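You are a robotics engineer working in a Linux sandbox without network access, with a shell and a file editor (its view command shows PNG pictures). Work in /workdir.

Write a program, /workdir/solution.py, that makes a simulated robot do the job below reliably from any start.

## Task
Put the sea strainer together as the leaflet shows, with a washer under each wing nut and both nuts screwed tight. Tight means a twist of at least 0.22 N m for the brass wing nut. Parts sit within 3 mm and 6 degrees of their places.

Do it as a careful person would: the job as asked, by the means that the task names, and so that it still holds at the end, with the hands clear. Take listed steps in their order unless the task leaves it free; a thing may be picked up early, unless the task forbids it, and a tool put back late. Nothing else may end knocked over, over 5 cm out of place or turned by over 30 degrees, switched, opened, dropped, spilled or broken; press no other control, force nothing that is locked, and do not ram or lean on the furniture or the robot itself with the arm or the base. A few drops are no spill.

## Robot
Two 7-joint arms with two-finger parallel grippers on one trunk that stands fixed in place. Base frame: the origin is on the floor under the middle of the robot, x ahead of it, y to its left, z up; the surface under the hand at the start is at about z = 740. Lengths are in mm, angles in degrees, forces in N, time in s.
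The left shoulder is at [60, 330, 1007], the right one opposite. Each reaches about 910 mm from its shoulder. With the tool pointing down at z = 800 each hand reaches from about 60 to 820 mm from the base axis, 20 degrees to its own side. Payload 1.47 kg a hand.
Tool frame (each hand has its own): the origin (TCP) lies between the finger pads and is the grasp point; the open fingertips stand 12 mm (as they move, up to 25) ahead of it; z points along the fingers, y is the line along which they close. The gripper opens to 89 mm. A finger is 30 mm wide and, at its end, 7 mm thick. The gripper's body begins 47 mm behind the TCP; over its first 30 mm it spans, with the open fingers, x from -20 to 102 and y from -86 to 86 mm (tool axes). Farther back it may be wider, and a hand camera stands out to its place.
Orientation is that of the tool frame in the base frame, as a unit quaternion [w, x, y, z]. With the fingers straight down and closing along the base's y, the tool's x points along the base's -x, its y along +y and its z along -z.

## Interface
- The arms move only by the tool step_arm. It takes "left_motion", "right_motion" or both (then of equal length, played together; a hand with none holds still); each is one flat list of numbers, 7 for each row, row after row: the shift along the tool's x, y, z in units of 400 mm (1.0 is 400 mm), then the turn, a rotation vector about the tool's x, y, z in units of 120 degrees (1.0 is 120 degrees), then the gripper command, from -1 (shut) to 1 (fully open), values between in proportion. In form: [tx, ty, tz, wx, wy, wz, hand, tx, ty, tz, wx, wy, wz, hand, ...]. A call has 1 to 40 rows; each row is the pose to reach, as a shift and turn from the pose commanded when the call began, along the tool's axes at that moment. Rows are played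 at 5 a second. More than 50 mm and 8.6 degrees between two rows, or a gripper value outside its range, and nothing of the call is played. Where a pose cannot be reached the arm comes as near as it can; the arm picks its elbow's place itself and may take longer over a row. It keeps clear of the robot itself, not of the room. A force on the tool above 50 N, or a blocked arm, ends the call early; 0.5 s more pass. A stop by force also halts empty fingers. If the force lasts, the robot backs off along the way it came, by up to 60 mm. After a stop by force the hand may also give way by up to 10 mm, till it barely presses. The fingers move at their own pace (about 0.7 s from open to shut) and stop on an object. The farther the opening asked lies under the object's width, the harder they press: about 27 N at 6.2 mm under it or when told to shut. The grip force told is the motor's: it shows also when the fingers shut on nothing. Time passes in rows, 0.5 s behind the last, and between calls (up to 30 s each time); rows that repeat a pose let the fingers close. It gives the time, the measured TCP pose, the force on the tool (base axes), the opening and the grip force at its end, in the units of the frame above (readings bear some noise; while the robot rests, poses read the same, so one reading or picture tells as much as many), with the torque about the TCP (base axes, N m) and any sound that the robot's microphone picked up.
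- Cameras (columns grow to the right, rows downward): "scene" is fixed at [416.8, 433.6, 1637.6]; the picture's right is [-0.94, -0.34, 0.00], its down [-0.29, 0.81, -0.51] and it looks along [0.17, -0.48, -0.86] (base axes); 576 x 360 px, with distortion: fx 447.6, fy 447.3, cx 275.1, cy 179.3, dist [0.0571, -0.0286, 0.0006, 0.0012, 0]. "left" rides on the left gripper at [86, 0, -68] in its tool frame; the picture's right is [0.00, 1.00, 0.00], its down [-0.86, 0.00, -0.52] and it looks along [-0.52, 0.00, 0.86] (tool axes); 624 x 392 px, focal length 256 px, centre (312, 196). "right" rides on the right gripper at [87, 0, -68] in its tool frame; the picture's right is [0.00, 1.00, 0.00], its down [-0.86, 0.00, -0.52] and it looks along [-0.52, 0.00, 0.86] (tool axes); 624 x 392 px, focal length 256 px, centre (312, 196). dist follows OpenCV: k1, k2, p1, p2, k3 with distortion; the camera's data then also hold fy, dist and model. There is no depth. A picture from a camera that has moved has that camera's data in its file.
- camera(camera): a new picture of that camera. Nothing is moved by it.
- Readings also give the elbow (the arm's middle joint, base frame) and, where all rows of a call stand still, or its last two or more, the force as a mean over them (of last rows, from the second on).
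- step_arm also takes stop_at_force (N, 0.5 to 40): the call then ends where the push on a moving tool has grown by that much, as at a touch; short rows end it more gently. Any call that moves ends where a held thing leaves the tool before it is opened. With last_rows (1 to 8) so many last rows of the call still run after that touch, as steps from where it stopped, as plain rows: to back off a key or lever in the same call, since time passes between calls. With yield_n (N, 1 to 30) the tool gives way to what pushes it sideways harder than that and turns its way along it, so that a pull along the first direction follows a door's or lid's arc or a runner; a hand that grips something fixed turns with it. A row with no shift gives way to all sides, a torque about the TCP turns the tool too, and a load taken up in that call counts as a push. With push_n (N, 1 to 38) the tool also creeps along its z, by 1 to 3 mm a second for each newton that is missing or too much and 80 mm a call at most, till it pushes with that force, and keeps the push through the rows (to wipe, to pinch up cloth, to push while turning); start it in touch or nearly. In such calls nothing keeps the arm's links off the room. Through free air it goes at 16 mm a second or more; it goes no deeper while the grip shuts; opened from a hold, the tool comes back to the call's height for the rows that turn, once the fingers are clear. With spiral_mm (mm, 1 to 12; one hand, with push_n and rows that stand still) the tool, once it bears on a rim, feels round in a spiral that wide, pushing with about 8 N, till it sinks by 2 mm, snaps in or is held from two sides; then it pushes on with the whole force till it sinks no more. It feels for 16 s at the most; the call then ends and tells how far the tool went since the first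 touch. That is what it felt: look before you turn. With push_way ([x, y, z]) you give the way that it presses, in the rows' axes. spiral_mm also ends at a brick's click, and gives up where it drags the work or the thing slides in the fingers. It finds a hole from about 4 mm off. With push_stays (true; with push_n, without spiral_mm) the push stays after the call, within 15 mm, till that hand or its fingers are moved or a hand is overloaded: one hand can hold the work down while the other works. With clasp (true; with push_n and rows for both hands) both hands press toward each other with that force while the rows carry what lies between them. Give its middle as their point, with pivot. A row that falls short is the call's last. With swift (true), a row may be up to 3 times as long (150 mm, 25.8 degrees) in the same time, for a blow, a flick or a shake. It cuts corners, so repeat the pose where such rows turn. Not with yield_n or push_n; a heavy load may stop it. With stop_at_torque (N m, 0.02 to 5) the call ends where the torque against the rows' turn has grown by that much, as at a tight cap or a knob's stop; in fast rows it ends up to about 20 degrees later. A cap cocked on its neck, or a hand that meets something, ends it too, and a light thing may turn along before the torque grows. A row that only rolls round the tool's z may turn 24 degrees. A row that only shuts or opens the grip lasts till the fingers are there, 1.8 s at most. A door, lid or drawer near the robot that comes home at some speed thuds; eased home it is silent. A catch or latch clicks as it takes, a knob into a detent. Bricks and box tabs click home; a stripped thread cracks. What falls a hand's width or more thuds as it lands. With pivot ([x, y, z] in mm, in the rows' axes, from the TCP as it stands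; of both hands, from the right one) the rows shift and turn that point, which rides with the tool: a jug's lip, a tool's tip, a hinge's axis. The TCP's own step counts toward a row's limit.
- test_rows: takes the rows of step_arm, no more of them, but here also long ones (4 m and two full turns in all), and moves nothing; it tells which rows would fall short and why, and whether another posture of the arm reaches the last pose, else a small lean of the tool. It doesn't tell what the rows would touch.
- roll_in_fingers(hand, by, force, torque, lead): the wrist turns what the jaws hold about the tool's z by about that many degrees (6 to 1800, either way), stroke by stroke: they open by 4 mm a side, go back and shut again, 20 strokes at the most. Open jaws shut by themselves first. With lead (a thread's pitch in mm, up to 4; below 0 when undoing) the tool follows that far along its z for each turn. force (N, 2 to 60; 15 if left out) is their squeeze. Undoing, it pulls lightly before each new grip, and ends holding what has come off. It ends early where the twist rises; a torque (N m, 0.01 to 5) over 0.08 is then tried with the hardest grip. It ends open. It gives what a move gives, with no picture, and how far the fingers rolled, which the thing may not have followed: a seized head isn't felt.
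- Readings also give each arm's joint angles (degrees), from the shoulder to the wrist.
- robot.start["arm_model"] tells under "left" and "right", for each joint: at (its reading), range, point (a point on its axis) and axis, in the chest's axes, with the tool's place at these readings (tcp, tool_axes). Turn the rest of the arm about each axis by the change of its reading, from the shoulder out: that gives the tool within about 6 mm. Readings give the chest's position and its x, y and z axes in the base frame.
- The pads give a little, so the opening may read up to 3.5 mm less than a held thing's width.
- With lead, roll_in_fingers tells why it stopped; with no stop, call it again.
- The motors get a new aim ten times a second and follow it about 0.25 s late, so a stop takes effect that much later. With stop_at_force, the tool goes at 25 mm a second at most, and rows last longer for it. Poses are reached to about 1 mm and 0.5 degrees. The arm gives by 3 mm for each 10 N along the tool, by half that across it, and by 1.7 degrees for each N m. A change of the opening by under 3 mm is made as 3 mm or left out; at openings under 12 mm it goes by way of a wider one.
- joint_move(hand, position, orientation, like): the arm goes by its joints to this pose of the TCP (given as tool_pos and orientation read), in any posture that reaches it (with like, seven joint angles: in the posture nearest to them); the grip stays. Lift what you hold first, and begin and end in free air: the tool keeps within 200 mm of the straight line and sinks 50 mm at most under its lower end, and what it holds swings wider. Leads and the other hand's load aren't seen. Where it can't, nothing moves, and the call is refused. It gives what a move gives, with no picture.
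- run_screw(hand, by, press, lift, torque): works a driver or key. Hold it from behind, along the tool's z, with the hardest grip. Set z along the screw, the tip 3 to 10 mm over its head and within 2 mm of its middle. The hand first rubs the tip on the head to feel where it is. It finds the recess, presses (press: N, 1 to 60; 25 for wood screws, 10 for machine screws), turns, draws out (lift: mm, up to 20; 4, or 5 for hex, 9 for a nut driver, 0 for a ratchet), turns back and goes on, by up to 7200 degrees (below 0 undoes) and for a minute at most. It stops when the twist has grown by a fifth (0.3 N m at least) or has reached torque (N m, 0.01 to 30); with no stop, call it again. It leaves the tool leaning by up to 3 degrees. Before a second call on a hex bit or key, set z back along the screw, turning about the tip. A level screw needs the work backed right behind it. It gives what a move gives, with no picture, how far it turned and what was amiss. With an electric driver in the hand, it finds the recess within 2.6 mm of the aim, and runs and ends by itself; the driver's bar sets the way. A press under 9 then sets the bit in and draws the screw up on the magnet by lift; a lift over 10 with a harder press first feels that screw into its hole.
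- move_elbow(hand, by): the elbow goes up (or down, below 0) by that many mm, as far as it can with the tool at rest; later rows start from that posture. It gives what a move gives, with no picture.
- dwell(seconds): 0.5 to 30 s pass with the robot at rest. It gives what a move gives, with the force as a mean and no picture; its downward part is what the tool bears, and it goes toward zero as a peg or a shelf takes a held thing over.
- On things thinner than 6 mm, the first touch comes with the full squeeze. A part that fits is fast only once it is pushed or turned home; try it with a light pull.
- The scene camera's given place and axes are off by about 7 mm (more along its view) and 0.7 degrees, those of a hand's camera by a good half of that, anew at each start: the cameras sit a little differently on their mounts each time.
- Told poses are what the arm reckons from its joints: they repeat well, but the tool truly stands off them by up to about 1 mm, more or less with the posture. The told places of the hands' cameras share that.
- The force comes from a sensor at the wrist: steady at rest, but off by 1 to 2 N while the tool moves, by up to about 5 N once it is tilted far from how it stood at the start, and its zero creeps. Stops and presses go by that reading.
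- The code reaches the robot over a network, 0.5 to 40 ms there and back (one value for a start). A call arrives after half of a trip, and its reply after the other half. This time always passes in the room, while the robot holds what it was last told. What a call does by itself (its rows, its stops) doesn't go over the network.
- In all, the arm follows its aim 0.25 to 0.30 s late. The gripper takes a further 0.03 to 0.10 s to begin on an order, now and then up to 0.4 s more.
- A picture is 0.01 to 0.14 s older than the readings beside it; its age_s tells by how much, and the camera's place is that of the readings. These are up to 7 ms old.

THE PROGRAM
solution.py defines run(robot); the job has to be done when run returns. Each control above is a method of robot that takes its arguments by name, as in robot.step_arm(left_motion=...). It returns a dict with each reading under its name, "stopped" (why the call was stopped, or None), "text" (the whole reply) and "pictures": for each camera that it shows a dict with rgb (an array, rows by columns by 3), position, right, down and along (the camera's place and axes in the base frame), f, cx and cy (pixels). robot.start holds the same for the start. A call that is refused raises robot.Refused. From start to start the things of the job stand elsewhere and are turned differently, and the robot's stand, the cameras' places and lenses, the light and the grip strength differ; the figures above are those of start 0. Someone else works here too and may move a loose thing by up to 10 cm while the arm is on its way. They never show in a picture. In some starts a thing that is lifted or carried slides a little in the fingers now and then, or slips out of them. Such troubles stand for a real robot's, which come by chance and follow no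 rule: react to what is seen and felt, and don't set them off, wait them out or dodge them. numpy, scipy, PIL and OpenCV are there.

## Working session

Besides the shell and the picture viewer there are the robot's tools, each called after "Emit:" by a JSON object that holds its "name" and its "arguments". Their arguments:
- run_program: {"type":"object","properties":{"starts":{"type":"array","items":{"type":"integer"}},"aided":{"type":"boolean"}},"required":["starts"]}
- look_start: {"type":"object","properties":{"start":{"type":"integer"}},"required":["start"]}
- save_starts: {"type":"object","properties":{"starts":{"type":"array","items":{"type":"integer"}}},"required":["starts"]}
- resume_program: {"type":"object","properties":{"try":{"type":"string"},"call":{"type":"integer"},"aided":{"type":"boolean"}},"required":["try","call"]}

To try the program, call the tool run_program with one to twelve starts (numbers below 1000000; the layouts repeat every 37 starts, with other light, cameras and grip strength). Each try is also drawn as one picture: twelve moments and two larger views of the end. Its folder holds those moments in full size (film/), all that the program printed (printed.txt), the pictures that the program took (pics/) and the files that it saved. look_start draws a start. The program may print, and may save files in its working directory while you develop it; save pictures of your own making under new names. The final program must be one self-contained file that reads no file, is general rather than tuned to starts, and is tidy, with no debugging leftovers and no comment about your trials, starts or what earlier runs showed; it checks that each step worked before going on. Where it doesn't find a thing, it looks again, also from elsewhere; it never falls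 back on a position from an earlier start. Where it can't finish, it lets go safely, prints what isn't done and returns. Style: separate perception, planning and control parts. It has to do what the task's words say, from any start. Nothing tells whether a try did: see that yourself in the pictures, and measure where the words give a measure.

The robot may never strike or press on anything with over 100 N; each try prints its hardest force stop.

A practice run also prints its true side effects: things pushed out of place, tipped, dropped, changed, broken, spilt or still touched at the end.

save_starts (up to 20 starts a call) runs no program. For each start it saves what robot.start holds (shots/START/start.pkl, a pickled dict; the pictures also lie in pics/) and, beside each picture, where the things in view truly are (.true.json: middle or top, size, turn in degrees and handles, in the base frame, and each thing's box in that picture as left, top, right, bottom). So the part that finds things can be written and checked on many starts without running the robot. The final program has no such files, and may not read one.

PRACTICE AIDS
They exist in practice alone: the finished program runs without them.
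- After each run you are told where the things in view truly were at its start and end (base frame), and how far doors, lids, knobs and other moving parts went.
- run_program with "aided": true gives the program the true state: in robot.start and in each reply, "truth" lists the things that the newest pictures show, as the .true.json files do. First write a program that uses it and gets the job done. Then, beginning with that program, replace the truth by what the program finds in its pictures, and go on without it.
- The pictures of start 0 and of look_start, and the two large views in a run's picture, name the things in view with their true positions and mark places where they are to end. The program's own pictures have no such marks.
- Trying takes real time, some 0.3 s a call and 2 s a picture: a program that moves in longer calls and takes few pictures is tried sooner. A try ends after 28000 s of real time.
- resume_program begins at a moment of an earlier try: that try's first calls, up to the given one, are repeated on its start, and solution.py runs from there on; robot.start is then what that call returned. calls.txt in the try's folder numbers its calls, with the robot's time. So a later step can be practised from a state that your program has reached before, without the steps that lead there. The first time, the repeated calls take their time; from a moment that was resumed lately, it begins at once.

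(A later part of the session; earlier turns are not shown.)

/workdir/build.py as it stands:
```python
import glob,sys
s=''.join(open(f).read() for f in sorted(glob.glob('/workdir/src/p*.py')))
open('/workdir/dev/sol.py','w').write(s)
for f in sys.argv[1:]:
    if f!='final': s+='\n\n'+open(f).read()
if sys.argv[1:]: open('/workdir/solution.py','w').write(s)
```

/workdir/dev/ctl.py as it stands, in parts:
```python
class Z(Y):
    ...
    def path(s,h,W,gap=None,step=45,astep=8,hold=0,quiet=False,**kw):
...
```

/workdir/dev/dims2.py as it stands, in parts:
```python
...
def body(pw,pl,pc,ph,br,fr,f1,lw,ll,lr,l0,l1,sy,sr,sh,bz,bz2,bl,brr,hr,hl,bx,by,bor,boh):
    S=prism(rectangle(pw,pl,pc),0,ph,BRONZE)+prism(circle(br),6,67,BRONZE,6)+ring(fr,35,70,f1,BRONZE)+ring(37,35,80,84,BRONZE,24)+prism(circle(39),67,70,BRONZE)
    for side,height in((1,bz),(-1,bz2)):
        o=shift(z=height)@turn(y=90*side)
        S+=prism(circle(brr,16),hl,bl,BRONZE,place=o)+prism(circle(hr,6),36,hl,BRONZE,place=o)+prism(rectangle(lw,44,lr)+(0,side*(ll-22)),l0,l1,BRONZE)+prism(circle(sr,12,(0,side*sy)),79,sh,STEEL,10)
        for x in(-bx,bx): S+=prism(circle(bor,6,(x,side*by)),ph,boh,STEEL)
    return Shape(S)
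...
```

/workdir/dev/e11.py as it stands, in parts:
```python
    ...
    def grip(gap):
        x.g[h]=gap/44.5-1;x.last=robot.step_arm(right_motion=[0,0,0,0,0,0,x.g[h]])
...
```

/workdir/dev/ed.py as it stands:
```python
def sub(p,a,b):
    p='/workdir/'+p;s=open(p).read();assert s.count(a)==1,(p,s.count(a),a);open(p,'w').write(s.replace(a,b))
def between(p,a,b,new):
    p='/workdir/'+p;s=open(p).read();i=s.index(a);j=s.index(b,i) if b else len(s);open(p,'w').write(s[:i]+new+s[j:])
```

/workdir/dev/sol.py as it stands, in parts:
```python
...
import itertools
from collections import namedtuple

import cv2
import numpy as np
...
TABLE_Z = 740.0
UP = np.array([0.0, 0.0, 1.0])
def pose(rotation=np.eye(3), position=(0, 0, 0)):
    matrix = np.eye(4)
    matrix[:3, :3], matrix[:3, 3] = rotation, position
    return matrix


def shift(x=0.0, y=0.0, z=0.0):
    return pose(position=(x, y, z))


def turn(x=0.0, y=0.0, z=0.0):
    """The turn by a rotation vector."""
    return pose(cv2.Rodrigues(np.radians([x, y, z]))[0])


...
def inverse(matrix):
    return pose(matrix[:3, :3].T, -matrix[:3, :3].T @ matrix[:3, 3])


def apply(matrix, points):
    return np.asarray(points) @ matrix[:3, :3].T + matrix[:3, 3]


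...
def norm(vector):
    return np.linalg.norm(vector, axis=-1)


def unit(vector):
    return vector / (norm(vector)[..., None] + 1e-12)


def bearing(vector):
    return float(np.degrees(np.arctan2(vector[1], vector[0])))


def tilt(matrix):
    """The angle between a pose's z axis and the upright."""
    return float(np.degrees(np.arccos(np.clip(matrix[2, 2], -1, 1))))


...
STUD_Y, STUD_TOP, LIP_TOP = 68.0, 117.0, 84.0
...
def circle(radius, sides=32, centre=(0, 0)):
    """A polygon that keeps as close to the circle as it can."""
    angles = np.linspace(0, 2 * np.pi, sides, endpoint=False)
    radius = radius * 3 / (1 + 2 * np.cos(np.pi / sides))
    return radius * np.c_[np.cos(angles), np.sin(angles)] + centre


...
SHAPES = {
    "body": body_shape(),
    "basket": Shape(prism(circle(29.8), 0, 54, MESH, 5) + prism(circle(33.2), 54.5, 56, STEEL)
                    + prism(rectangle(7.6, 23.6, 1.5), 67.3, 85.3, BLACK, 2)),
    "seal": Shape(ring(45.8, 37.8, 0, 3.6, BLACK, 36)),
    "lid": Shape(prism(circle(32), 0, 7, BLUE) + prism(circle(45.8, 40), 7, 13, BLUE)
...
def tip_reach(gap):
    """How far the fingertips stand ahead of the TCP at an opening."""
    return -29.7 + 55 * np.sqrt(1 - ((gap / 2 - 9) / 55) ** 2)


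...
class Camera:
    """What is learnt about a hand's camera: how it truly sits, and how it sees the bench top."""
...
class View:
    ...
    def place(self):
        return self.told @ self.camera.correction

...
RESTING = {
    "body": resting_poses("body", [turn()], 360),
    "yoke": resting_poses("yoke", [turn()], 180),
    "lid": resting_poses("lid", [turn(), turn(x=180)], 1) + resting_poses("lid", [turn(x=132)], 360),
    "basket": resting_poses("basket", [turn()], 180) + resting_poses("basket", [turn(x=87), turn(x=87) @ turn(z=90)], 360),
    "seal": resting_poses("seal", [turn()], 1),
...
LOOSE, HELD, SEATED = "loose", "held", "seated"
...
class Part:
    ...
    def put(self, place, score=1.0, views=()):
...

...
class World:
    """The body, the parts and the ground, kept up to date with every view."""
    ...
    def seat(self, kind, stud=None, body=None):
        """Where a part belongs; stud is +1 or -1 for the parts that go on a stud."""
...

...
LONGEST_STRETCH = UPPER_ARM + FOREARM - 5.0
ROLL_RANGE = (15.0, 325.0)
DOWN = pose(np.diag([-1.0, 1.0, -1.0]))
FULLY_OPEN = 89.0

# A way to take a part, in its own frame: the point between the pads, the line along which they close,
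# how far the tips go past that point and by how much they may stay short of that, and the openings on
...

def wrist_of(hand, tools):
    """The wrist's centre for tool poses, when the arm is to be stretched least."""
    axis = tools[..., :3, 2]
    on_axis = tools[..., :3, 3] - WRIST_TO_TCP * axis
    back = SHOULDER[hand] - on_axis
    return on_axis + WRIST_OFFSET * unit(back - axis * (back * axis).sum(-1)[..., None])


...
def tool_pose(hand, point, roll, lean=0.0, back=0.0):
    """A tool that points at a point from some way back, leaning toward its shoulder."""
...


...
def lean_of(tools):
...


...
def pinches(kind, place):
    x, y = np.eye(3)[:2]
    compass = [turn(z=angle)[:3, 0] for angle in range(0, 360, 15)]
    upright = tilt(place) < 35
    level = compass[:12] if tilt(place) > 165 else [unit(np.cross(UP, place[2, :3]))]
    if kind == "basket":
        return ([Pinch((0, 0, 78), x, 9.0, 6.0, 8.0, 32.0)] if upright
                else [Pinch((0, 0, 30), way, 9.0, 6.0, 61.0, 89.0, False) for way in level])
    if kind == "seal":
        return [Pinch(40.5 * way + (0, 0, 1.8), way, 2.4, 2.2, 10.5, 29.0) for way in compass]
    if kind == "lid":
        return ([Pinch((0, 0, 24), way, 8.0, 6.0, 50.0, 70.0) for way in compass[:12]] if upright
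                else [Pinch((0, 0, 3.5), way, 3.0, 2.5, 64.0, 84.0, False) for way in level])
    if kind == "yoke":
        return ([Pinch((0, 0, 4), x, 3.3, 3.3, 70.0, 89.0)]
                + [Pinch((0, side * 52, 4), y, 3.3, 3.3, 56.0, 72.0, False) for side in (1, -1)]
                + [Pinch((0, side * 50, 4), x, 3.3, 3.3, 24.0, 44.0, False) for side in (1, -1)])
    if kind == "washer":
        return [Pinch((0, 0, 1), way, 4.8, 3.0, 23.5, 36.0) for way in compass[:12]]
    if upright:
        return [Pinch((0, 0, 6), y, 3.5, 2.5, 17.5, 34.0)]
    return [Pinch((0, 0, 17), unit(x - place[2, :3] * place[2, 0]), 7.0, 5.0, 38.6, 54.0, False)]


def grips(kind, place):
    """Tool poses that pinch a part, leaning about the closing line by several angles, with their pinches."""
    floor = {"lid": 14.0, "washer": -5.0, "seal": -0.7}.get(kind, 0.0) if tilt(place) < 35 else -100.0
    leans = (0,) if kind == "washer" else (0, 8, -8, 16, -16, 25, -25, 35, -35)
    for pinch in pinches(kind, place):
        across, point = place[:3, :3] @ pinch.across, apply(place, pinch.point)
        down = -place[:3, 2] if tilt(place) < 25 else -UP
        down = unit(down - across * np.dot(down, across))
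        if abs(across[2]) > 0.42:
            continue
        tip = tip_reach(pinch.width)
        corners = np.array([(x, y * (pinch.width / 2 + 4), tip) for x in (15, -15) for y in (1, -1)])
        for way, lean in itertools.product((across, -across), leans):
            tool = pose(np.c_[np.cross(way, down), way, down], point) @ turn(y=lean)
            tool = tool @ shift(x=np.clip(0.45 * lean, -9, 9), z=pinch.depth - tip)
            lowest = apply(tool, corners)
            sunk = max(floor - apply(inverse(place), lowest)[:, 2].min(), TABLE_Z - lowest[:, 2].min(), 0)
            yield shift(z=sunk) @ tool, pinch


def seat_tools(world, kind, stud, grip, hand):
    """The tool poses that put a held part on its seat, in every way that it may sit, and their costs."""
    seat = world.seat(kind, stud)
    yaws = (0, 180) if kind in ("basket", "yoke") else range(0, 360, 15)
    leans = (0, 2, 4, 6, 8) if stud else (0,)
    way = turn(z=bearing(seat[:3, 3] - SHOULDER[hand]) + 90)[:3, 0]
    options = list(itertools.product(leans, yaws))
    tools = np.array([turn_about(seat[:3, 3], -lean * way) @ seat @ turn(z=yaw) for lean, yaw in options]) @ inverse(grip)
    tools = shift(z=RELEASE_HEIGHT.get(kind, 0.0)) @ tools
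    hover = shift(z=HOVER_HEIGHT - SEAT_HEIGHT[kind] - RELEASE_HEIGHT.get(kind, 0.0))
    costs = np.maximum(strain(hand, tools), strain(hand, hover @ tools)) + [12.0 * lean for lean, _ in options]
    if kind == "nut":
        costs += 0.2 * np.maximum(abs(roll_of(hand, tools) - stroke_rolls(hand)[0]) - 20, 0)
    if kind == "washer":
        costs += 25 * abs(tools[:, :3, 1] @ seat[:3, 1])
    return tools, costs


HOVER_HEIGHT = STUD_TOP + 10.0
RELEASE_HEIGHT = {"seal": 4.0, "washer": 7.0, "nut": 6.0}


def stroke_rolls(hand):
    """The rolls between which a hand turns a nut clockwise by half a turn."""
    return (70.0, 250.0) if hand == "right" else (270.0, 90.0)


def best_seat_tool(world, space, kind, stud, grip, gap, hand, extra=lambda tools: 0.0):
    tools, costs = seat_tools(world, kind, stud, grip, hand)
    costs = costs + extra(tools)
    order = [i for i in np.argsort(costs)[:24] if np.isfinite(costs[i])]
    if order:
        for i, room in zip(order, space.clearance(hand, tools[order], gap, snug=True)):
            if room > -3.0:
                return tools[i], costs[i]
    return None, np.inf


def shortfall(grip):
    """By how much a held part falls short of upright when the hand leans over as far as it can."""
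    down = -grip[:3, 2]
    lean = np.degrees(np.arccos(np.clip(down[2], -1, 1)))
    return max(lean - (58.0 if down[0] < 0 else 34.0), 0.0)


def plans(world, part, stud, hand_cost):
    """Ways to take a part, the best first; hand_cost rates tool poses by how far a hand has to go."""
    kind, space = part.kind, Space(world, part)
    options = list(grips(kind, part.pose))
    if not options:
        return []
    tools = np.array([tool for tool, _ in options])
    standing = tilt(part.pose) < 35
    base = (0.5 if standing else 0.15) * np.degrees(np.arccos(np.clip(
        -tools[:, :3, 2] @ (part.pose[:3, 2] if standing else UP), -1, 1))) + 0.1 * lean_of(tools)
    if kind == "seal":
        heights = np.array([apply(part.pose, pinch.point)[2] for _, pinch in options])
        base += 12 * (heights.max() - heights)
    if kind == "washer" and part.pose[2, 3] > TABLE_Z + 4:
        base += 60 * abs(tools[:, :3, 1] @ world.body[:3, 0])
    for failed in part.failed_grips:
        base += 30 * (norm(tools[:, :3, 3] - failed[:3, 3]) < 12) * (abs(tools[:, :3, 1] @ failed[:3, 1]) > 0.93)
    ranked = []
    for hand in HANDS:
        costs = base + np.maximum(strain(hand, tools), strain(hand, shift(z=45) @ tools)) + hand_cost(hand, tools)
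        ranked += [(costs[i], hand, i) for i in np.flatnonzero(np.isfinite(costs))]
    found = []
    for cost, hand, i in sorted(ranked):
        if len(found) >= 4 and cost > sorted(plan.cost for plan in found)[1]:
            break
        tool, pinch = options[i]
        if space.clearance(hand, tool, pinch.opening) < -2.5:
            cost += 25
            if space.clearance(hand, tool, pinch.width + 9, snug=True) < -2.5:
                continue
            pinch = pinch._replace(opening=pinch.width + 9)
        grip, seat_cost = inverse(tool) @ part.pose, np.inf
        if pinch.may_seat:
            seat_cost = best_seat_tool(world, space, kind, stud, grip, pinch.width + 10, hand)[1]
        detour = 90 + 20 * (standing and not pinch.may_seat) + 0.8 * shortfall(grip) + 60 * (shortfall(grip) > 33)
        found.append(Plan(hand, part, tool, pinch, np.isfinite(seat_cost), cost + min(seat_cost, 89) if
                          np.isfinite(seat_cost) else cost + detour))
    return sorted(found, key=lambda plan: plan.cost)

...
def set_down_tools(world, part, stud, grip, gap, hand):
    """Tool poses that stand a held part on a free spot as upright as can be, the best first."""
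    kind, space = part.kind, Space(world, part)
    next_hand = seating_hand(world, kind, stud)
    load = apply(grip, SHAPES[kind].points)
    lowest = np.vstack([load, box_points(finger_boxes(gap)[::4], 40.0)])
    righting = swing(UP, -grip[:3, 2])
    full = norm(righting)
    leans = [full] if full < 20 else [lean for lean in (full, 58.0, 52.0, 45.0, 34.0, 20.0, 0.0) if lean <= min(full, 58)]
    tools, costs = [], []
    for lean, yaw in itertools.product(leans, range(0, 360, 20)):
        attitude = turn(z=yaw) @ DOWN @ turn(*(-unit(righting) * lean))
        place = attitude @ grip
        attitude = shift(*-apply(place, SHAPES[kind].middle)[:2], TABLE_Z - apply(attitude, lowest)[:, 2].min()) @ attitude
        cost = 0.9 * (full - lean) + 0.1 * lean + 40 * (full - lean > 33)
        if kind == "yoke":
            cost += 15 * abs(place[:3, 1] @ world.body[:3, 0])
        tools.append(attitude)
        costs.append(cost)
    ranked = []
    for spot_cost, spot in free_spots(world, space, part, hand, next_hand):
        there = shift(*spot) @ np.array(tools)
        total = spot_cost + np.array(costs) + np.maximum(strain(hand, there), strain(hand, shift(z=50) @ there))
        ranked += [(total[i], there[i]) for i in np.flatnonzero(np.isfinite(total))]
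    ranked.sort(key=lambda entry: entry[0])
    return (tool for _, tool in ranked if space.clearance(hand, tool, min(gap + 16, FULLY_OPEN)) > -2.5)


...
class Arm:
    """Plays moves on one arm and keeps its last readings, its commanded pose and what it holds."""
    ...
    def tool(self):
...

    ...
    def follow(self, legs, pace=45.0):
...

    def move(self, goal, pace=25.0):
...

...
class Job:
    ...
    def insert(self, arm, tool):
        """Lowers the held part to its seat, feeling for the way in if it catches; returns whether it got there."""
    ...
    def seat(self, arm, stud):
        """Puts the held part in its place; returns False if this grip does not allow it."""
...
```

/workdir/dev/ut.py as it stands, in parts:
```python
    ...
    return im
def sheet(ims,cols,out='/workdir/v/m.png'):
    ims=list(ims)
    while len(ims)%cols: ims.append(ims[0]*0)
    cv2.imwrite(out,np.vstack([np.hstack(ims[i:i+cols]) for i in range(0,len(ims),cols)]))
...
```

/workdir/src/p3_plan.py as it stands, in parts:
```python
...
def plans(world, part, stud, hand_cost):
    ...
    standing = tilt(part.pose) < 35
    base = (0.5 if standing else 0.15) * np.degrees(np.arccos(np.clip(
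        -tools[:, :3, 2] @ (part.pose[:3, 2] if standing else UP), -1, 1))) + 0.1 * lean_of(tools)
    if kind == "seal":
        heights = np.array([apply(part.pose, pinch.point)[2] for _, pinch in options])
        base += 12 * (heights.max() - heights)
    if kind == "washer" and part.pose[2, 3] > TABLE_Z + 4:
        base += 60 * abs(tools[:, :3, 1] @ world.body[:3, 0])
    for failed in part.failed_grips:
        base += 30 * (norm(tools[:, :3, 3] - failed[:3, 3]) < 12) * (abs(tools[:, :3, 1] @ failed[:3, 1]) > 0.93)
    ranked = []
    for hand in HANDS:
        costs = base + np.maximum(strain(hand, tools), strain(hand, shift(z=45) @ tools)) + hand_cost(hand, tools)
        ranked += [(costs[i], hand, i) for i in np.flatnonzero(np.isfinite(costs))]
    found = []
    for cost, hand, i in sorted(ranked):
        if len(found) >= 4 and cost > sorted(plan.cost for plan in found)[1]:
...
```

```bash
cd /workdir; cat dev/e9.py | head -30; echo; cat dev/e10.py | head -30; cat runs/018_start7/printed.txt | cut -c1-150 | head -34; grep -E "=====|grip (0|2)|washer" runs/016_start7/printed.txt | cut -c1-120 | head -70
```

```text
def run(robot):
    x=Z(robot);h='right';B=np.array([570.2,10.1,0]);V=lambda *a:np.array(a,float)
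    x.g[h]=52/44.5-1;c=V(429,-101,749)
    def nut():
        T=[t for t in robot.camera(camera=h)['truth']+robot.camera(camera='scene')['truth'] if 'nut' in t['name'] and abs(t['centre'][0]-669)>2]
        t=T[0];print('  nut',t['centre'],t['yaw'],t['tilt'],t['foot_top_z']);return t
    for k in range(8):
        t=nut();c=V(*t['centre'])*[1,1,0];yaw=t['yaw']
        if t['tilt']<20:
            ty=pickyaw(h,yaw+90,180,100);R=Rz(ty)@DOWN
            x.path(h,[(c+[0,0,830],R),(c+[0,0,800],R)],gap=52);x.shot(h,'up_above');x.path(h,[(c+[0,0,746+24.3],R)],step=10,stop_at_force=4);x.grip(h,0)
            s=B+[0,-68,0];R2=Rz(-60)@DOWN
            x.path(h,[(c+[0,0,895],R)],step=10);x.shot(h,'up_held');nut()
            if x.last[h+'_finger_gap']<30: continue
            x.path(h,[(s+[0,0,895],R2)],step=10);x.shot(h,'up_over');nut()
            if x.last[h+'_finger_gap']<30: continue
            break
        u=V(np.sin(np.radians(yaw)),-np.cos(np.radians(yaw)),0)
        ty=pickyaw(h,yaw+90,360,180);R=Rz(ty)@DOWN;g=c+u*3
        x.path(h,[(g+[0,0,830],R),(g+[0,0,800],R)],gap=56);x.path(h,[(g+[0,0,741.5+24.3],R)],step=10,stop_at_force=4);x.grip(h,0)
        x.path(h,[(g+[0,0,790],R)],step=8);nut()
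        R=Rz(-170)@DOWN;s=V(460,-200,0)
        x.path(h,[(s+[0,0,790],R)],step=10);R=R@Ry(60);x.path(h,[(s+[0,0,780],R)]);nut();x.shot(h,f'n{k}_tilt')
        x.path(h,[(s+[0,0,755],R)],step=1.5,stop_at_force=3);nut();print(x.last['right_joint angles'],x.last['right_elbow'])
        x.grip(h,52);nut();x.path(h,[(x.cmd[h][0]+[0,0,60],R)]);x.shot(h,f'n{k}_stood');x.path(h,[(s+[0,0,830],Rz(-170)@DOWN)])
    x.path(h,[(s+[0,0,870],R2)],step=1,stop_at_force=3);nut();x.shot(h,'up_touch')
    def turn(a,n,**kw):
        x.last=robot.step_arm(right_motion=[float(v) for k in range(1,n+1) for v in [0,0,0,0,0,a*k/n/120,x.g[h]]],**kw)
        print('turn',a,x.last[h+'_tool_pos'],round(x.yaw(h),1),x.last[h+'_force'],x.last[h+'_torque'],x.last[h+'_finger_gap'],x.snd());x.cmd[h]=x.pose(h)
    turn(90,8,push_n=4);turn(90,8,push_n=4);nut();x.grip(h,50);t=nut()

def run(robot):
    x=Z(robot);V=lambda *a:np.array(a,float);h='right'
    r=robot.test_rows(right_motion=[0,0,0.2,0,0,0,1, -1.2,0,0.2,0,0,0,1, 0,0,0,0,0,1,1, 0,0,0,0,0,-1,1]);print({k:v for k,v in r.items() if k!='pictures'})
    r=robot.test_rows(right_motion=[0,0,0.2,0,0,0,1]);print({k:v for k,v in r.items() if k!='pictures'})
    r=robot.joint_move(hand='right',position=[300,-420,1080],orientation=R2q(Rz(-150)@DOWN),like=[0,-20,0,110,0,80,0]);print(r['text']);x.last=r;x.cmd[h]=x.pose(h)
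    r=robot.joint_move(hand='left',position=[300,420,1080],orientation=R2q(Rz(150)@DOWN),like=[0,-20,0,110,0,80,0]);print(r['text']);x.last=r;x.cmd['left']=x.pose('left')
    Rl=Rz(90)@Ry(-59)@DOWN
    Rl=Rz(-90)@Ry(-59)@DOWN
    print(Rl@CAMA)
    x.path('left',[(V(400,150,950),Rz(180)@DOWN),(V(400,150,900),Rz(270)@Ry(-50)@DOWN)])
    for yaw in(-90,-180,-270):
        x.path(h,[(V(400,-170,900),Rz(yaw)@DOWN)],gap=89,hold=4);x.shot('left',f'left_g{-yaw}_89')
        if yaw==-270: x.grip(h,30);x.shot('left',f'left_g{-yaw}_30')
    x.path('left',[(V(400,250,950),Rz(180)@DOWN)])
    c=V(585,-198,0);R=Rz(-180)@DOWN
    x.path(h,[(c+[0,0,900],R),(c+[0,0,800],R)],gap=36);x.truth('washer',h);x.path(h,[(c+[0,0,768],R)],step=10,stop_at_force=4);x.grip(h,0);x.path(h,[(c+[0,0,790],R)])
    c=V(480,-150,0);x.path(h,[(c+[0,0,790],R)]);x.path(h,[(c+[0,0,760],R)],step=3,stop_at_force=3);x.grip(h,36);x.path(h,[(c+[0,0,800],R)])
    for k in range(3):
        t=min(x.truth('washer',h),key=lambda t:t['centre'][0]);c=V(*t['centre'])*[1,1,0]
        x.path(h,[(c+[0,0,780],R)],gap=32);x.shot(h,f'wt{k}');x.path(h,[(c+[0,0,760],R)],step=2,stop_at_force=3);x.path(h,[(x.pose(h)[0]-[0,0,.4*k],R)]);x.grip(h,0);x.path(h,[(c+[0,0,790],R)],step=8);x.shot(h,f'wth{k}');x.truth('washer',h)
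        x.path(h,[(c+[0,0,850],R),(c+[0,0,780],R)]);x.truth('washer',h)
        x.path(h,[(c+[0,0,760],R)],step=3,stop_at_force=3);x.grip(h,36);x.path(h,[(c+[0,0,800],R)])
1 23.9 | 23.7 5.8 [-0.2, 0.4, 4.1] 765.6 | 23.7 0.2 [ 441. -261.  741.] 
1 23.6 | 23.0 6.1 [-0.6, 0.2, 4.9] 765.9 | 24.0 0.2 [ 441. -264.  741.] 
1 23.2 | 23.0 0.1 [0.0, 0.9, 2.0] 766.9 | 23.0 0.1 [ 441. -268.  741.] 
1 22.5 | 22.7 0.1 [0.1, -0.1, 0.1] 767.2 | 22.7 0.1 [ 441. -267.  741.] 
2.5 23.9 | 23.7 7.5 [-2.6, -0.2, 9.9] 765.3 | 24.3 0.0 [ 439. -268.  741.] 
2.5 23.6 | 23.7 8.2 [-1.8, -0.7, 9.3] 765.4 | 23.0 0.1 [ 438. -268.  741.] 
2.5 23.2 | 23.7 7.0 [-2.4, -0.5, 9.7] 765.2 | 23.7 0.0 [ 438. -268.  741.] 
2.5 22.5 | 23.7 2.8 [-0.9, 0.2, 8.7] 765.4 | 22.4 0.1 [ 437. -268.  741.] 
5 23.9 | 23.7 5.4 [-3.4, 0.1, 15.8] 765.2 | 23.7 5.1 [ 438. -268.  760.] HELD
5 23.6 | 24.0 7.5 [-4.6, -1.3, 16.4] 765.4 | 23.7 6.1 [ 438. -267.  761.] HELD
5 23.2 | 23.7 6.4 [-5.2, 2.5, 16.1] 765.3 | 24.3 0.0 [ 439. -267.  741.] 
5 22.5 | 23.7 3.7 [-4.0, -0.2, 15.5] 765.4 | 22.1 0.2 [ 439. -268.  741.] 
7 23.9 | 23.0 5.2 [-7.3, -3.4, 23.3] 765.3 | 25.0 0.0 [ 438. -268.  741.] 
7 23.6 | 22.1 3.1 [0.3, 0.2, -0.1] 765.7 | 22.1 2.2 [ 439. -268.  767.] HELD
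7 23.2 | 22.4 3.4 [-9.1, -2.7, 24.2] 765.3 | 22.1 2.5 [ 439. -268.  760.] HELD
7 22.5 | 22.1 5.9 [-8.4, -1.3, 24.4] 765.3 | 23.0 0.1 [ 439. -268.  741.] 
1 23.9 | 24.3 0.1 [0.9, 1.1, 2.6] 765.3 | 25.0 0.1 [ 440. -268.  741.] 
1 23.6 | 22.7 0.3 [0.9, 1.5, 2.2] 765.3 | 22.7 0.1 [ 439. -269.  741.] 
1 23.2 | 22.1 2.5 [-0.8, -0.4, 3.7] 765.3 | 22.1 3.2 [ 438. -269.  760.] HELD
1 22.5 | 22.4 0.0 [1.3, 0.8, 2.3] 765.5 | 22.4 0.1 [ 438. -269.  741.] 
2.5 23.9 | 25.0 0.1 [-3.1, 1.1, 8.9] 765.1 | 25.0 0.0 [ 438. -268.  741.] 
2.5 23.6 | 22.1 1.7 [-1.0, 0.7, 7.1] 765.5 | 24.0 0.1 [ 437. -267.  741.] 
2.5 23.2 | 22.1 5.7 [-3.1, 2.4, 9.5] 765.3 | 22.1 5.5 [ 437. -267.  760.] HELD
2.5 22.5 | 31.7 0.0 [-0.4, 0.3, 5.7] 764.7 | 22.1 0.4 [ 436. -268.  761.] HELD
5 23.9 | 22.1 8.2 [-3.4, -1.3, 15.6] 765.4 | 23.7 0.0 [ 436. -268.  741.] 
5 23.6 | 22.7 4.8 [-4.7, -2.8, 17.3] 765.1 | 24.0 0.0 [ 435. -268.  741.] 
5 23.2 | 22.1 5.2 [-0.2, 0.1, 0.2] 765.4 | 22.7 0.1 [ 435. -268.  741.] 
5 22.5 | 22.1 5.5 [-0.3, 0.0, 1.1] 765.4 | 22.4 0.1 [ 435. -268.  741.] 
7 23.9 | 22.1 1.2 [-0.1, 0.3, -0.5] 765.5 | 25.0 0.0 [ 436. -269.  741.] 
7 23.6 | 22.1 0.6 [-0.2, 0.3, 0.4] 765.4 | 22.1 0.1 [ 436. -270.  741.] 
7 23.2 | 22.4 6.5 [-8.3, -3.4, 24.8] 765.2 | 23.7 0.1 [ 434. -271.  741.] 
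7 22.5 | 22.1 13.8 [-4.9, -1.1, 22.5] 765.4 | 22.7 0.1 [ 433. -271.  741.] 
  grip 0 24.0 27.7 [0.3, 0.0, 0.2] [0.0, 0.04, 0.01] None []
===== 0 0 0 0
   washer [441.0, -260.0, 741.0] 0 [740.0, 742.0]
  grip 0 0.0 22.1 [-1.6, 0.8, 6.4] [0.02, 0.04, -0.01] None []
   washer [441.0, -260.0, 741.0] 0 [740.0, 742.0]
   washer [441.0, -260.0, 741.0] 0 [740.0, 742.0]
===== 0 0 1.5 0
   washer [441.0, -260.0, 741.0] 0 [740.0, 742.0]
  grip 0 0.0 21.9 [-1.7, 1.8, 9.3] [0.06, 0.08, -0.01] None []
   washer [442.0, -261.0, 741.0] 0 [740.0, 742.0]
   washer [442.0, -261.0, 741.0] 0 [740.0, 742.0]
===== 0 0 0 21
   washer [442.0, -261.0, 741.0] 0 [740.0, 742.0]
  grip 21 21.1 0.1 [-0.1, 0.0, 0.8] [0.0, 0.06, -0.02] stopped in row 1 (right hand): the held thing left the tool; the 
   washer [443.0, -264.0, 741.0] 0 [740.0, 742.0]
   washer [443.0, -264.0, 741.0] 0 [740.0, 742.0]
===== 0 0 3 21
   washer [443.0, -264.0, 741.0] 0 [740.0, 742.0]
  grip 21 23.7 16.6 [-0.4, -0.8, 8.0] [-0.03, 0.07, 0.01] None []
   washer [443.0, -264.0, 741.0] 0 [740.0, 742.0]
   washer [442.0, -264.0, 741.0] 0 [740.0, 742.0]
===== 8 13 0 0
   washer [442.0, -264.0, 741.0] 0 [740.0, 742.0]
  grip 0 0.0 21.9 [-0.5, -0.1, 4.2] [0.01, 0.1, -0.01] None []
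   washer [443.0, -265.0, 741.0] 0 [740.0, 742.0]
   washer [443.0, -265.0, 741.0] 0 [740.0, 742.0]
===== 8 13 1.5 0
   washer [443.0, -265.0, 741.0] 0 [740.0, 742.0]
  grip 0 0.0 0.9 [-0.1, 0.2, 1.9] [0.0, 0.05, -0.01] stopped in row 2 (right hand): the held thing left the tool; the co
   washer [443.0, -263.0, 741.0] 0 [740.0, 742.0]
   washer [443.0, -263.0, 741.0] 0 [740.0, 742.0]
===== 20 15 0 0
   washer [443.0, -263.0, 741.0] 0 [740.0, 742.0]
  grip 0 0.0 22.2 [-1.2, -0.8, 6.2] [-0.04, 0.06, -0.01] None []
   washer [443.0, -262.0, 741.0] 0 [740.0, 742.0]
   washer [443.0, -262.0, 741.0] 0 [740.0, 742.0]
===== 20 15 1.5 0
   washer [443.0, -262.0, 741.0] 0 [740.0, 742.0]
  grip 0 0.0 22.6 [-0.3, 0.2, 2.5] [0.03, 0.01, -0.01] stopped in row 2 (right hand): the held thing left the tool; the 
   washer [443.0, -265.0, 741.0] 0 [740.0, 742.0]
   washer [443.0, -265.0, 741.0] 0 [740.0, 742.0]
===== 40 17 0 0
   washer [443.0, -265.0, 741.0] 0 [740.0, 742.0]
  grip 0 0.0 22.0 [-1.1, 0.7, 4.4] [-0.01, 0.01, -0.03] None []
   washer [443.0, -272.0, 741.0] 0 [740.0, 742.0]
   washer [443.0, -272.0, 741.0] 0 [740.0, 742.0]
===== 0 0 5 0
   washer [443.0, -272.0, 741.0] 0 [740.0, 742.0]
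  grip 0 0.0 22.4 [0.8, 0.7, -0.3] [-0.07, 0.07, -0.02] stopped in row 1 (right hand): the force on the tool passed its 
   washer [444.0, -265.0, 741.0] 0 [740.0, 742.0]
   washer [444.0, -265.0, 741.0] 0 [740.0, 742.0]
```

```bash
cd /workdir; cat > dev/x2.py <<'E'
def run(robot):
    np.set_printoptions(precision=1,suppress=True,linewidth=200)
    a=Arm(robot,'right',Camera());a.gap_aim=40
    def w():
        T=[t for t in robot.camera(camera='right')['truth'] if 'washer' in t['name']];t=min(T,key=lambda t:t['centre'][0]);return np.array(t['centre'],float),t['tilt']
    def quiet(f,*k,**kw):
        try: return f(*k,**kw)
        except Setback as e: print('   sb',e)
    a.move(shift(z=120)@a.aim)
    T=tool_pose('right',(300,-430,1070),170);a.follow([[shift(z=200)@a.aim],[shift(*T[:3,3]-a.aim[:3,3])@a.aim]])
    q=Rotation.from_matrix(T[:3,:3]).as_quat()
    a.readings=robot.joint_move(hand='right',position=[float(x) for x in T[:3,3]],orientation=[float(x) for x in (q[3],*q[:3])],like=[-22,-45,0,135,0,90,-10]);a.aim=a.tool
    a.follow([[tool_pose('right',(432,-66,1000),180)],[tool_pose('right',(432,-66,800),180)]])
    c,_=w()
    def grip_tool(c,lean,gap,dy=0):
        T=tool_pose('right',(c[0],c[1],740),180,lean)
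        return T@shift(x=15*np.sign(T[2,0])*-1*-1 if lean else 0,y=dy,z=-tip_reach(gap))
    for lean,press,gap,dy,opening in [(l,p,g,0,29) for l in (45,58) for p in (0.7,3) for g in (23.4,22,0)]+[(l,p,0,8.3,9) for l in (45,58) for p in (0.7,3)]:
        T=grip_tool(c,lean,opening,dy)
        low=apply(T,[(15,0,tip_reach(opening)),(-15,0,tip_reach(opening))])
        a.gap_aim=opening;quiet(a.follow,[[shift(z=25)@T],[shift(z=6)@T]],20)
        quiet(a.lower,shift(z=-5)@T,3.0,1.5,1.0);z0=a.tool[2,3]-T[2,3]
        quiet(a.play,[shift(z=-press)@a.tool]*2)
        a.gap_aim=gap;quiet(a.play,[a.aim]);s=(a.gap,a.squeeze,a.force)
        quiet(a.play,[shift(z=z)@T for z in (0,1,2,4,7,11,16,22)]);c,t=w()
        print(lean,press,gap,dy,'touch %.1f'%z0,low[:,2],s,'|',a.gap,a.squeeze,c,t,'HELD' if c[2]>745 else '')
        if c[2]>745:
            a.gap_aim=0;quiet(a.play,[a.aim]*2);c,t=w();print('    shut',a.gap,a.squeeze,c,t)
            quiet(a.lower,shift(z=-3)@T,3.0,3.0,1.0)
        quiet(a.set_gap,32)
        if c[2]>745: a.move(shift(z=25)@T);c,t=w()
E
python build.py dev/x2.py
```

```text
(no output)
```

Emit:
{"name": "resume_program", "arguments": {"try": "023_start32", "call": 158, "aided": true}}

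```text
start 32: the program crashed; ended at 282 s after 66 calls; force stops 0; side effects: none; picture: runs/026_start32/film.png
truly, at the start (base frame, mm): strainer basket middle [366.0, 84.0, 783.0], turned 15.0 degrees; lid seal middle [571.0, 344.0, 747.0], turned -107.0 degrees; clear lid middle [647.0, 149.0, 758.0], turned -46.0 degrees; lid yoke middle [690.0, -190.0, 750.0], turned -67.0 degrees; steel washer middle [583.0, -143.0, 749.0], turned -94.0 degrees; steel washer middle [585.0, -198.0, 749.0], turned -90.0 degrees; brass wing nut middle [492.0, -135.0, 749.0], turned -48.0 degrees; brass wing nut middle [470.0, -268.0, 749.0], turned 170.0 degrees
truly, at the end (base frame, mm): 
45 0.7 23.4 0 touch -0.0 [761.2 740. ] (22.8, 0.1, array([-0.6,  1.4,  2.9])) | 23.2 0.0 [357. -53. 741.] 0 
45 0.7 22 0 touch -0.2 [761.2 740. ] (22.3, 0.8, array([0.2, 0.6, 3.5])) | 22.3 0.5 [357. -52. 763.] 1 HELD
    shut 0.0 21.0 [363. -17. 741.] 180
45 0.7 0 0 touch -0.1 [761.2 740. ] (22.1, 28.4, array([-0.4,  0.3,  2.7])) | 22.1 27.7 [363. -17. 763.] 180 HELD
    shut 22.1 27.8 [363. -17. 763.] 180
45 3 23.4 0 touch -0.0 [761.2 740. ] (22.8, 0.4, array([-0.9, -1.8,  7. ])) | 22.8 0.0 [363. -16. 741.] 180 
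45 3 22 0 touch -0.1 [761.2 740. ] (22.3, 5.3, array([-1.5, -1.3,  7.3])) | 22.3 5.3 [362. -17. 763.] 180 HELD
    shut 22.1 25.7 [362. -17. 763.] 180
45 3 0 0 touch -0.1 [761.2 740. ] (22.1, 27.0, array([0.4, 0.3, 5. ])) | 22.1 26.9 [361. -16. 763.] 180 HELD
    shut 22.1 26.4 [361. -16. 763.] 180
Traceback (most recent call last):
  File "solution.py", line 1857, in run
    if c[2]>745: a.move(shift(z=25)@T);c,t=w()
                                           ~^^
  File "solution.py", line 1831, in w
    T=[t for t in robot.camera(camera='right')['truth'] if 'washer' in t['name']];t=min(T,key=lambda t:t['centre'][0]);return np.array(t['centre'],float),t['tilt']
                                                                                    ~~~^^^^^^^^^^^^^^^^^^^^^^^^^^^^^^^
ValueError: min() iterable argument is empty
```

```bash
cd /workdir; python - <<'E'
import sys;sys.path.insert(0,'dev')
from ed import *
between('dev/x2.py',"    for lean,press,gap,dy,opening in",None,'''    rng=np.random.default_rng(0)
    for lean,press,dx in [(l,p,d) for l in (45,54,36) for p in (0.7,3) for d in (0,-1.5,1.5,-3,3)]:
        opening=29
        T=shift(x=dx)@grip_tool(c,lean,opening,rng.uniform(-1,1))
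        a.gap_aim=opening;quiet(a.follow,[[shift(z=25)@T],[shift(z=6)@T]],20)
        quiet(a.lower,shift(z=-5)@T,3.0,1.5,1.0);z0=a.tool[2,3]-T[2,3]
        quiet(a.play,[shift(z=-press)@a.tool]*2)
        a.gap_aim=0;quiet(a.play,[a.aim]*2);s=(a.gap,a.squeeze,a.force)
        quiet(a.play,[shift(z=z)@T for z in (0,1,2,4,7,11,16,22,50,50,22)]);held=a.gap>10
        print(lean,press,dx,s,'|',a.gap,a.squeeze,'HELD' if held else '',end=' ')
        if held: quiet(a.lower,shift(z=-3)@T,3.0,3.0,1.0)
        quiet(a.set_gap,32);a.move(shift(z=40)@T)
        try: c,t=w();print(c,t)
        except ValueError:
            a.move(tool_pose('right',(c[0],c[1],900),180));c,t=w();print('far',c,t)
''')
E
python build.py dev/x2.py
```

```text
(no output)
```

Emit:
{"name": "resume_program", "arguments": {"try": "023_start32", "call": 158, "aided": true}}

```text
start 32: the program ran to its end; ended at 573 s after 274 calls; force stops 0; side effects: none; picture: runs/027_start32/film.png
truly, at the start (base frame, mm): strainer basket middle [366.0, 84.0, 783.0], turned 15.0 degrees; lid seal middle [571.0, 344.0, 747.0], turned -107.0 degrees; clear lid middle [647.0, 149.0, 758.0], turned -46.0 degrees; lid yoke middle [690.0, -190.0, 750.0], turned -67.0 degrees; steel washer middle [583.0, -143.0, 749.0], turned -94.0 degrees; steel washer middle [585.0, -198.0, 749.0], turned -90.0 degrees; brass wing nut middle [492.0, -135.0, 749.0], turned -48.0 degrees; brass wing nut middle [470.0, -268.0, 749.0], turned 170.0 degrees
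truly, at the end (base frame, mm): steel washer middle [357.0, -20.0, 741.0], turned -112.0 degrees; brass wing nut middle [492.0, -135.0, 749.0], turned -48.0 degrees; brass wing nut middle [470.0, -268.0, 749.0], turned 170.0 degrees
45 0.7 0 (0.0, 22.7, array([ 0.1, -0.5,  4.6])) | 0.0 22.6  [353. -50. 741.] 0
45 0.7 -1.5 (0.0, 22.0, array([-0.5, -0.5,  5.1])) | 0.0 22.6  [349. -43. 741.] 0
45 0.7 1.5 (22.3, 27.3, array([-0.3, -0.1,  3.1])) | 0.0 21.5  [347. -44. 741.] 0
45 0.7 -3 (22.3, 28.1, array([0.2, 0.2, 3. ])) | 0.0 22.4  [339. -36. 741.] 0
45 0.7 3 (0.0, 22.0, array([-1.4,  0.4,  5. ])) | 0.0 22.4  [346. -42. 741.] 0
45 3 0 (22.3, 28.3, array([-0.7, -0.9,  7.3])) | 22.1 28.0 HELD [346. -43. 741.] 0
45 3 -1.5 (22.1, 26.9, array([-1.3, -0.5,  6.6])) | 22.1 26.9 HELD [346. -42. 741.] 0
45 3 1.5 (22.1, 27.0, array([0.2, 0.5, 6.6])) | 22.1 27.0 HELD [347. -43. 741.] 0
45 3 -3 (22.1, 26.9, array([-0.4, -1.3,  6.8])) | 22.1 26.2 HELD [346. -41. 741.] 0
45 3 3 (22.3, 28.1, array([ 0. , -1.1,  6.7])) | 22.1 27.7 HELD [347. -43. 741.] 0
54 0.7 0 (22.1, 26.3, array([0.1, 0.7, 3.1])) | 22.1 25.5 HELD [347. -44. 741.] 0
54 0.7 -1.5 (22.1, 28.0, array([0.2, 0.4, 2.9])) | 22.1 27.7 HELD [346. -42. 741.] 0
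54 0.7 1.5 (22.3, 26.9, array([0.3, 0.7, 3.1])) | 22.3 27.0 HELD [347. -43. 741.] 0
54 0.7 -3 (22.3, 27.7, array([0.1, 0.6, 3.2])) | 22.3 26.9 HELD [345. -41. 741.] 0
54 0.7 3 (22.3, 26.8, array([0.5, 0.4, 2.6])) | 22.3 26.9 HELD [346. -42. 741.] 0
54 3 0 (22.3, 28.1, array([-0.2,  0. ,  7.1])) | 22.3 28.2 HELD [345. -41. 741.] 0
54 3 -1.5 (22.3, 28.3, array([-0.2, -0.7,  6.9])) | 22.3 27.9 HELD [345. -41. 741.] 0
54 3 1.5 (22.3, 27.2, array([-0.2, -0.2,  7.2])) | 22.3 27.0 HELD [345. -42. 741.] 0
54 3 -3 (22.1, 27.1, array([ 0.5, -1.6,  7.4])) | 22.1 27.0 HELD [344. -39. 741.] 0
54 3 3 (22.3, 27.5, array([-0.4, -0.6,  6.5])) | 22.3 27.7 HELD [345. -40. 741.] 0
36 0.7 0 (22.1, 28.6, array([ 1.1, -0.7,  3.2])) | 22.1 28.3 HELD [344. -39. 741.] 0
36 0.7 -1.5 (22.3, 28.5, array([1.7, 0.3, 3.7])) | 22.1 27.8 HELD [343. -37. 741.] 0
36 0.7 1.5 (22.1, 28.2, array([0.3, 0.1, 3.7])) | 0.0 23.1  [344. -37. 741.] 0
36 0.7 -3 (0.0, 21.8, array([-0.2,  0. ,  1.8])) | 0.0 20.9  [352. -25. 741.] 0
36 0.7 3 (0.0, 21.9, array([-0.5, -0.4,  4.3])) | 0.0 22.6  [354. -26. 741.] 0
36 3 0 (22.1, 27.7, array([-1.3, -1. ,  6.4])) | 0.0 22.4  [348. -19. 741.] 0
36 3 -1.5 (22.1, 27.4, array([ 0.3, -0.1,  5.4])) | 22.1 27.9 HELD [347. -19. 741.] 0
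36 3 1.5 (22.1, 25.6, array([ 0.6, -0.1,  6. ])) | 22.1 25.4 HELD [348. -21. 741.] 0
36 3 -3 (22.1, 27.0, array([-1.7, -0.1,  6.7])) | 0.0 22.9  [355. -19. 741.] 0
36 3 3 (22.1, 26.4, array([-0.2, -0.9,  5.6])) | 22.1 26.4 HELD [357. -20. 741.] 0
```

```bash
cd /workdir; python - <<'E'
import sys;sys.path.insert(0,'dev')
from ed import *
sub('src/p0_base.py',"from collections import namedtuple\n","from collections import namedtuple\nfrom dataclasses import dataclass, replace\n")
between('src/p3_plan.py',"# A way to take a part, in its own frame","def wrist_of",'''HOVER_HEIGHT = STUD_TOP + 10.0
RELEASE_HEIGHT = {"seal": 4.0, "washer": 7.0, "nut": 6.0}

Plan = namedtuple("Plan", "hand part tool pinch seats cost")


@dataclass
class Pinch:
    """A way to take a part, in the part's own frame."""

    point: tuple  # lies between the pads
    across: np.ndarray  # the line along which they close
    depth: float  # how far the tips go past the point
    slack: float  # by how much they may stay short of that
    width: float  # the opening on the part
    opening: float  # the opening on the way to it
    may_seat: bool = True
    leans: tuple = (0, 8, -8, 16, -16, 25, -25, 35, -35)  # about the closing line
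    offset: float = 9.0  # how far the point may lie toward the lower edge of a leaning finger
    press: float = 0.0  # how far the tips are pressed on what the part lies on


''')
sub('src/p3_plan.py','''HOVER_HEIGHT = STUD_TOP + 10.0
RELEASE_HEIGHT = {"seal": 4.0, "washer": 7.0, "nut": 6.0}


def stroke_rolls''','def stroke_rolls')
sub('src/p3_plan.py',"FULLY_OPEN = 89.0\n\n","FULLY_OPEN = 89.0\n")
sub('src/p3_plan.py',"ROLL_RANGE = (15.0, 325.0)","ROLL_RANGE = (20.0, 335.0)")
sub('src/p3_plan.py','(70.0, 250.0) if hand == "right" else (270.0, 90.0)','(75.0, 255.0) if hand == "right" else (275.0, 95.0)')
between('src/p3_plan.py','''    if kind == "washer":
        return [Pinch((0, 0, 1)''',"def seat_tools",'''    if kind == "washer":
        underside = (0, 0, 0.8 - 0.8 * np.sign(place[2, 2]))
        by_corner = [Pinch(underside, way, 0.0, 3.5, 22.3, 30.0, leans=(46, -46, 54, -54), offset=15.0, press=3.0)
                     for way in compass[:12]]
        by_pads = [Pinch((0, 0, 0.8), way, 4.6, 3.0, 23.5, 36.0, leans=(0,)) for way in compass[:12]]
        return by_corner + by_pads * bool(place[2, 3] > TABLE_Z + 4.5)
    steep = Pinch.leans + (45, -45, 55, -55)
    if upright:
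        return [Pinch((0, 0, 6), y, 3.5, 2.5, 17.5, 34.0),
                Pinch((0, 0, 16), x, 7.0, 5.0, 38.6, 54.0, False, steep)]
    lengthwise = unit(np.eye(3)[2] - place[2, :3] * place[2, 2])
    along = SHAPES[kind].points @ lengthwise
    middle = (0, 0, 11) + lengthwise * ((along.max() + along.min()) / 2 - 11 * lengthwise[2])
    return [Pinch((0, 0, 17), unit(x - place[2, :3] * place[2, 0]), 7.0, 5.0, 38.6, 54.0, False, steep),
            Pinch(middle, lengthwise, 7.0, 5.0, np.ptp(along), np.ptp(along) + 14, False, steep, 2.0)]


def grips(kind, place):
    """Tool poses that pinch a part, leaning about the closing line by several angles, with their pinches."""
    floor = {"lid": 14.0, "washer": -5.0, "seal": -0.7}.get(kind, 0.0) if tilt(place) < 35 else -100.0
    for pinch in pinches(kind, place):
        across, point = place[:3, :3] @ pinch.across, apply(place, pinch.point)
        down = -place[:3, 2] if tilt(place) < 25 else -UP
        down = unit(down - across * np.dot(down, across))
        if abs(across[2]) > 0.42:
            continue
        tip = tip_reach(pinch.width)
        corners = np.array([(x, y * (pinch.width / 2 + 4), tip) for x in (15, -15) for y in (1, -1)])
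        for way, lean in itertools.product((across, -across), pinch.leans):
            tool = pose(np.c_[np.cross(way, down), way, down], point) @ turn(y=lean)
            tool = tool @ shift(x=np.clip(0.45 * lean, -pinch.offset, pinch.offset), z=pinch.depth - tip)
            lowest = apply(tool, corners)
            sunk = max(floor - apply(inverse(place), lowest)[:, 2].min(), TABLE_Z - lowest[:, 2].min(), 0)
            yield shift(z=sunk) @ tool, pinch


''')
between('src/p3_plan.py',"def shortfall","def plans",'''def righting_limit(grip):
    """How far the hand can lean over to stand a held part up; its camera is in the way on one side."""
    down = -grip[:3, 2]
    return 0.0 if abs(down[1]) > 0.6 else 58.0 if down[0] < 0 else 34.0


def shortfall(grip):
    """By how much a held part falls short of upright when the hand leans over as far as it can."""
    return max(np.degrees(np.arccos(np.clip(-grip[2, 2], -1, 1))) - righting_limit(grip), 0.0)


''')
sub('src/p3_plan.py',"pinch._replace(opening=pinch.width + 9)","replace(pinch, opening=pinch.width + 9)")
sub('src/p3_plan.py','''    if kind == "washer" and part.pose[2, 3] > TABLE_Z + 4:
        base += 60 * abs(tools[:, :3, 1] @ world.body[:3, 0])
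''','''    if kind == "washer":
        by_corner = np.array([pinch.press > 0 for _, pinch in options])
        by_pads = 60 * abs(tools[:, :3, 1] @ world.body[:3, 0]) + 25 * len(part.failed_grips)
        base = np.where(by_corner, 70 + 2 * abs(lean_of(tools) - 54), base + by_pads)
''')
sub('src/p3_plan.py',"leans = [full] if full < 20 else [lean for lean in (full, 58.0, 52.0, 45.0, 34.0, 20.0, 0.0) if lean <= min(full, 58)]",
"limit = min(full, righting_limit(grip))\n    leans = [full] if full < 20 else [lean for lean in (full, 58.0, 52.0, 45.0, 34.0, 20.0, 0.0) if lean <= limit]")
E
python build.py
cat > dev/t2.py <<'E'
from ut import *
import sol
kind=sys.argv[1];N=int(sys.argv[2])
w=World();w.ground.height[:]=0;w.ground.viewed[:]=True;w.ground.bare_looks[:]=1
rng=np.random.default_rng(1)
res=[]
im=np.full((600,600,3),255,np.uint8)
for n in range(N):
    w.body=shift(rng.choice([570,620,670]),rng.uniform(-90,110),740)
    for p in w.parts:
        p.pose=None
        if p.kind in('basket','seal','lid','yoke'): p.put(w.seat(p.kind));p.state=SEATED
    part=next(p for p in w.parts if p.kind==kind)
    while True:
        off=rng.uniform(-140,140,2);R=RESTING[kind][rng.integers(len(RESTING[kind]))]
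        P=shift(*(w.body[:2,3]+off),740)@R;pts=apply(inverse(w.body)@P,SHAPES[kind].points)
        hit=((abs(pts[:,0])<46)&(abs(pts[:,1])<56))|((pts[:,0]<0)&(pts[:,0]>-83)&(abs(pts[:,1])<12)&(pts[:,2]>17))
        if not hit.any() and norm(off)<140: break
    part.put(P);t=time.time()
    pl=plans(w,part,1,lambda h,t:0);ok=bool(pl)
    res.append((norm(off),ok,time.time()-t))
    cv2.circle(im,(int(300-2*off[1]),int(300-2*off[0])),5,(0,0,255) if not ok else (0,160,0) if pl[0].cost<200 else (255,150,0),-1)
for s,c in zip(SHAPES['body'].starts,SHAPES['body'].counts):
    q=SHAPES['body'].points[s:s+c];cv2.polylines(im,[cv2.convexHull((300-2*q[:,1::-1]).astype(np.int32))],True,(0,0,0))
cv2.imwrite('/workdir/v/m.png',im);r=np.array(res);print(r[:,1].mean(),r[:,2].mean(),r[:,2].max())
E
cd dev; time python t2.py nut 400
```

```text
0.76 0.05772082448005676 0.10050320625305176
real	0m23.489s
user	0m23.247s
sys	0m0.631s
```

View /workdir/v/m.png

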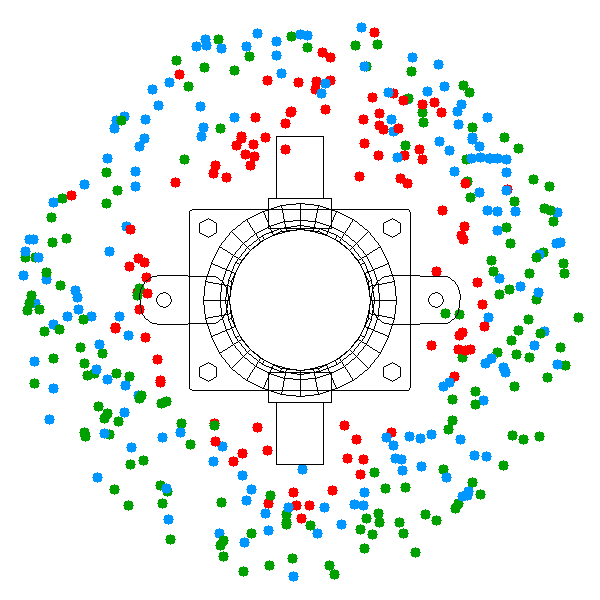

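```bash
cd /workdir; python - <<'E'
import sys;sys.path.insert(0,'dev')
from ed import *
between('src/p3_plan.py','''    steep = Pinch.leans''',"def grips",'''    return nut_pinches(place, compass[:12])


def nut_pinches(place, compass):
    """The boss of a standing nut, the wing tips of a lying one, and any way at all for a nut that is hemmed in."""
    x, y, z = np.eye(3)
    steep = Pinch.leans + (45, -45, 55, -55)
    if tilt(place) < 35:
        found = [Pinch((0, 0, 6), y, 3.5, 2.5, 17.5, 34.0)]
    else:
        found = [Pinch((0, 0, 17), unit(x - place[2, :3] * place[2, 0]), 7.0, 5.0, 38.6, 54.0, False, steep)]
    for way in compass:
        across = place[:3, :3].T @ turn(z=bearing(place[:3, 0]))[:3, :3] @ way
        along = (SHAPES["nut"].points - 11 * z) @ across
        middle = 11 * z + across * (along.max() + along.min()) / 2
        found.append(Pinch(middle, across, 7.0, 5.0, np.ptp(along), np.ptp(along) + 13, False, steep, 4.0,
                           cost=90 + 40 * abs(way[0])))
    return found


''')
sub('src/p3_plan.py',"    press: float = 0.0  # how far the tips are pressed on what the part lies on\n","    press: float = 0.0  # how far the tips are pressed on what the part lies on\n    cost: float = 0.0\n")
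sub('src/p3_plan.py',"    for failed in part.failed_grips:","    base += [pinch.cost for _, pinch in options]\n    for failed in part.failed_grips:")
E
python build.py; cd dev; time python t2.py nut 400
```

```text
0.9075 0.2746653574705124 0.5232875347137451
real	1m50.241s
user	1m50.070s
sys	0m0.612s
```

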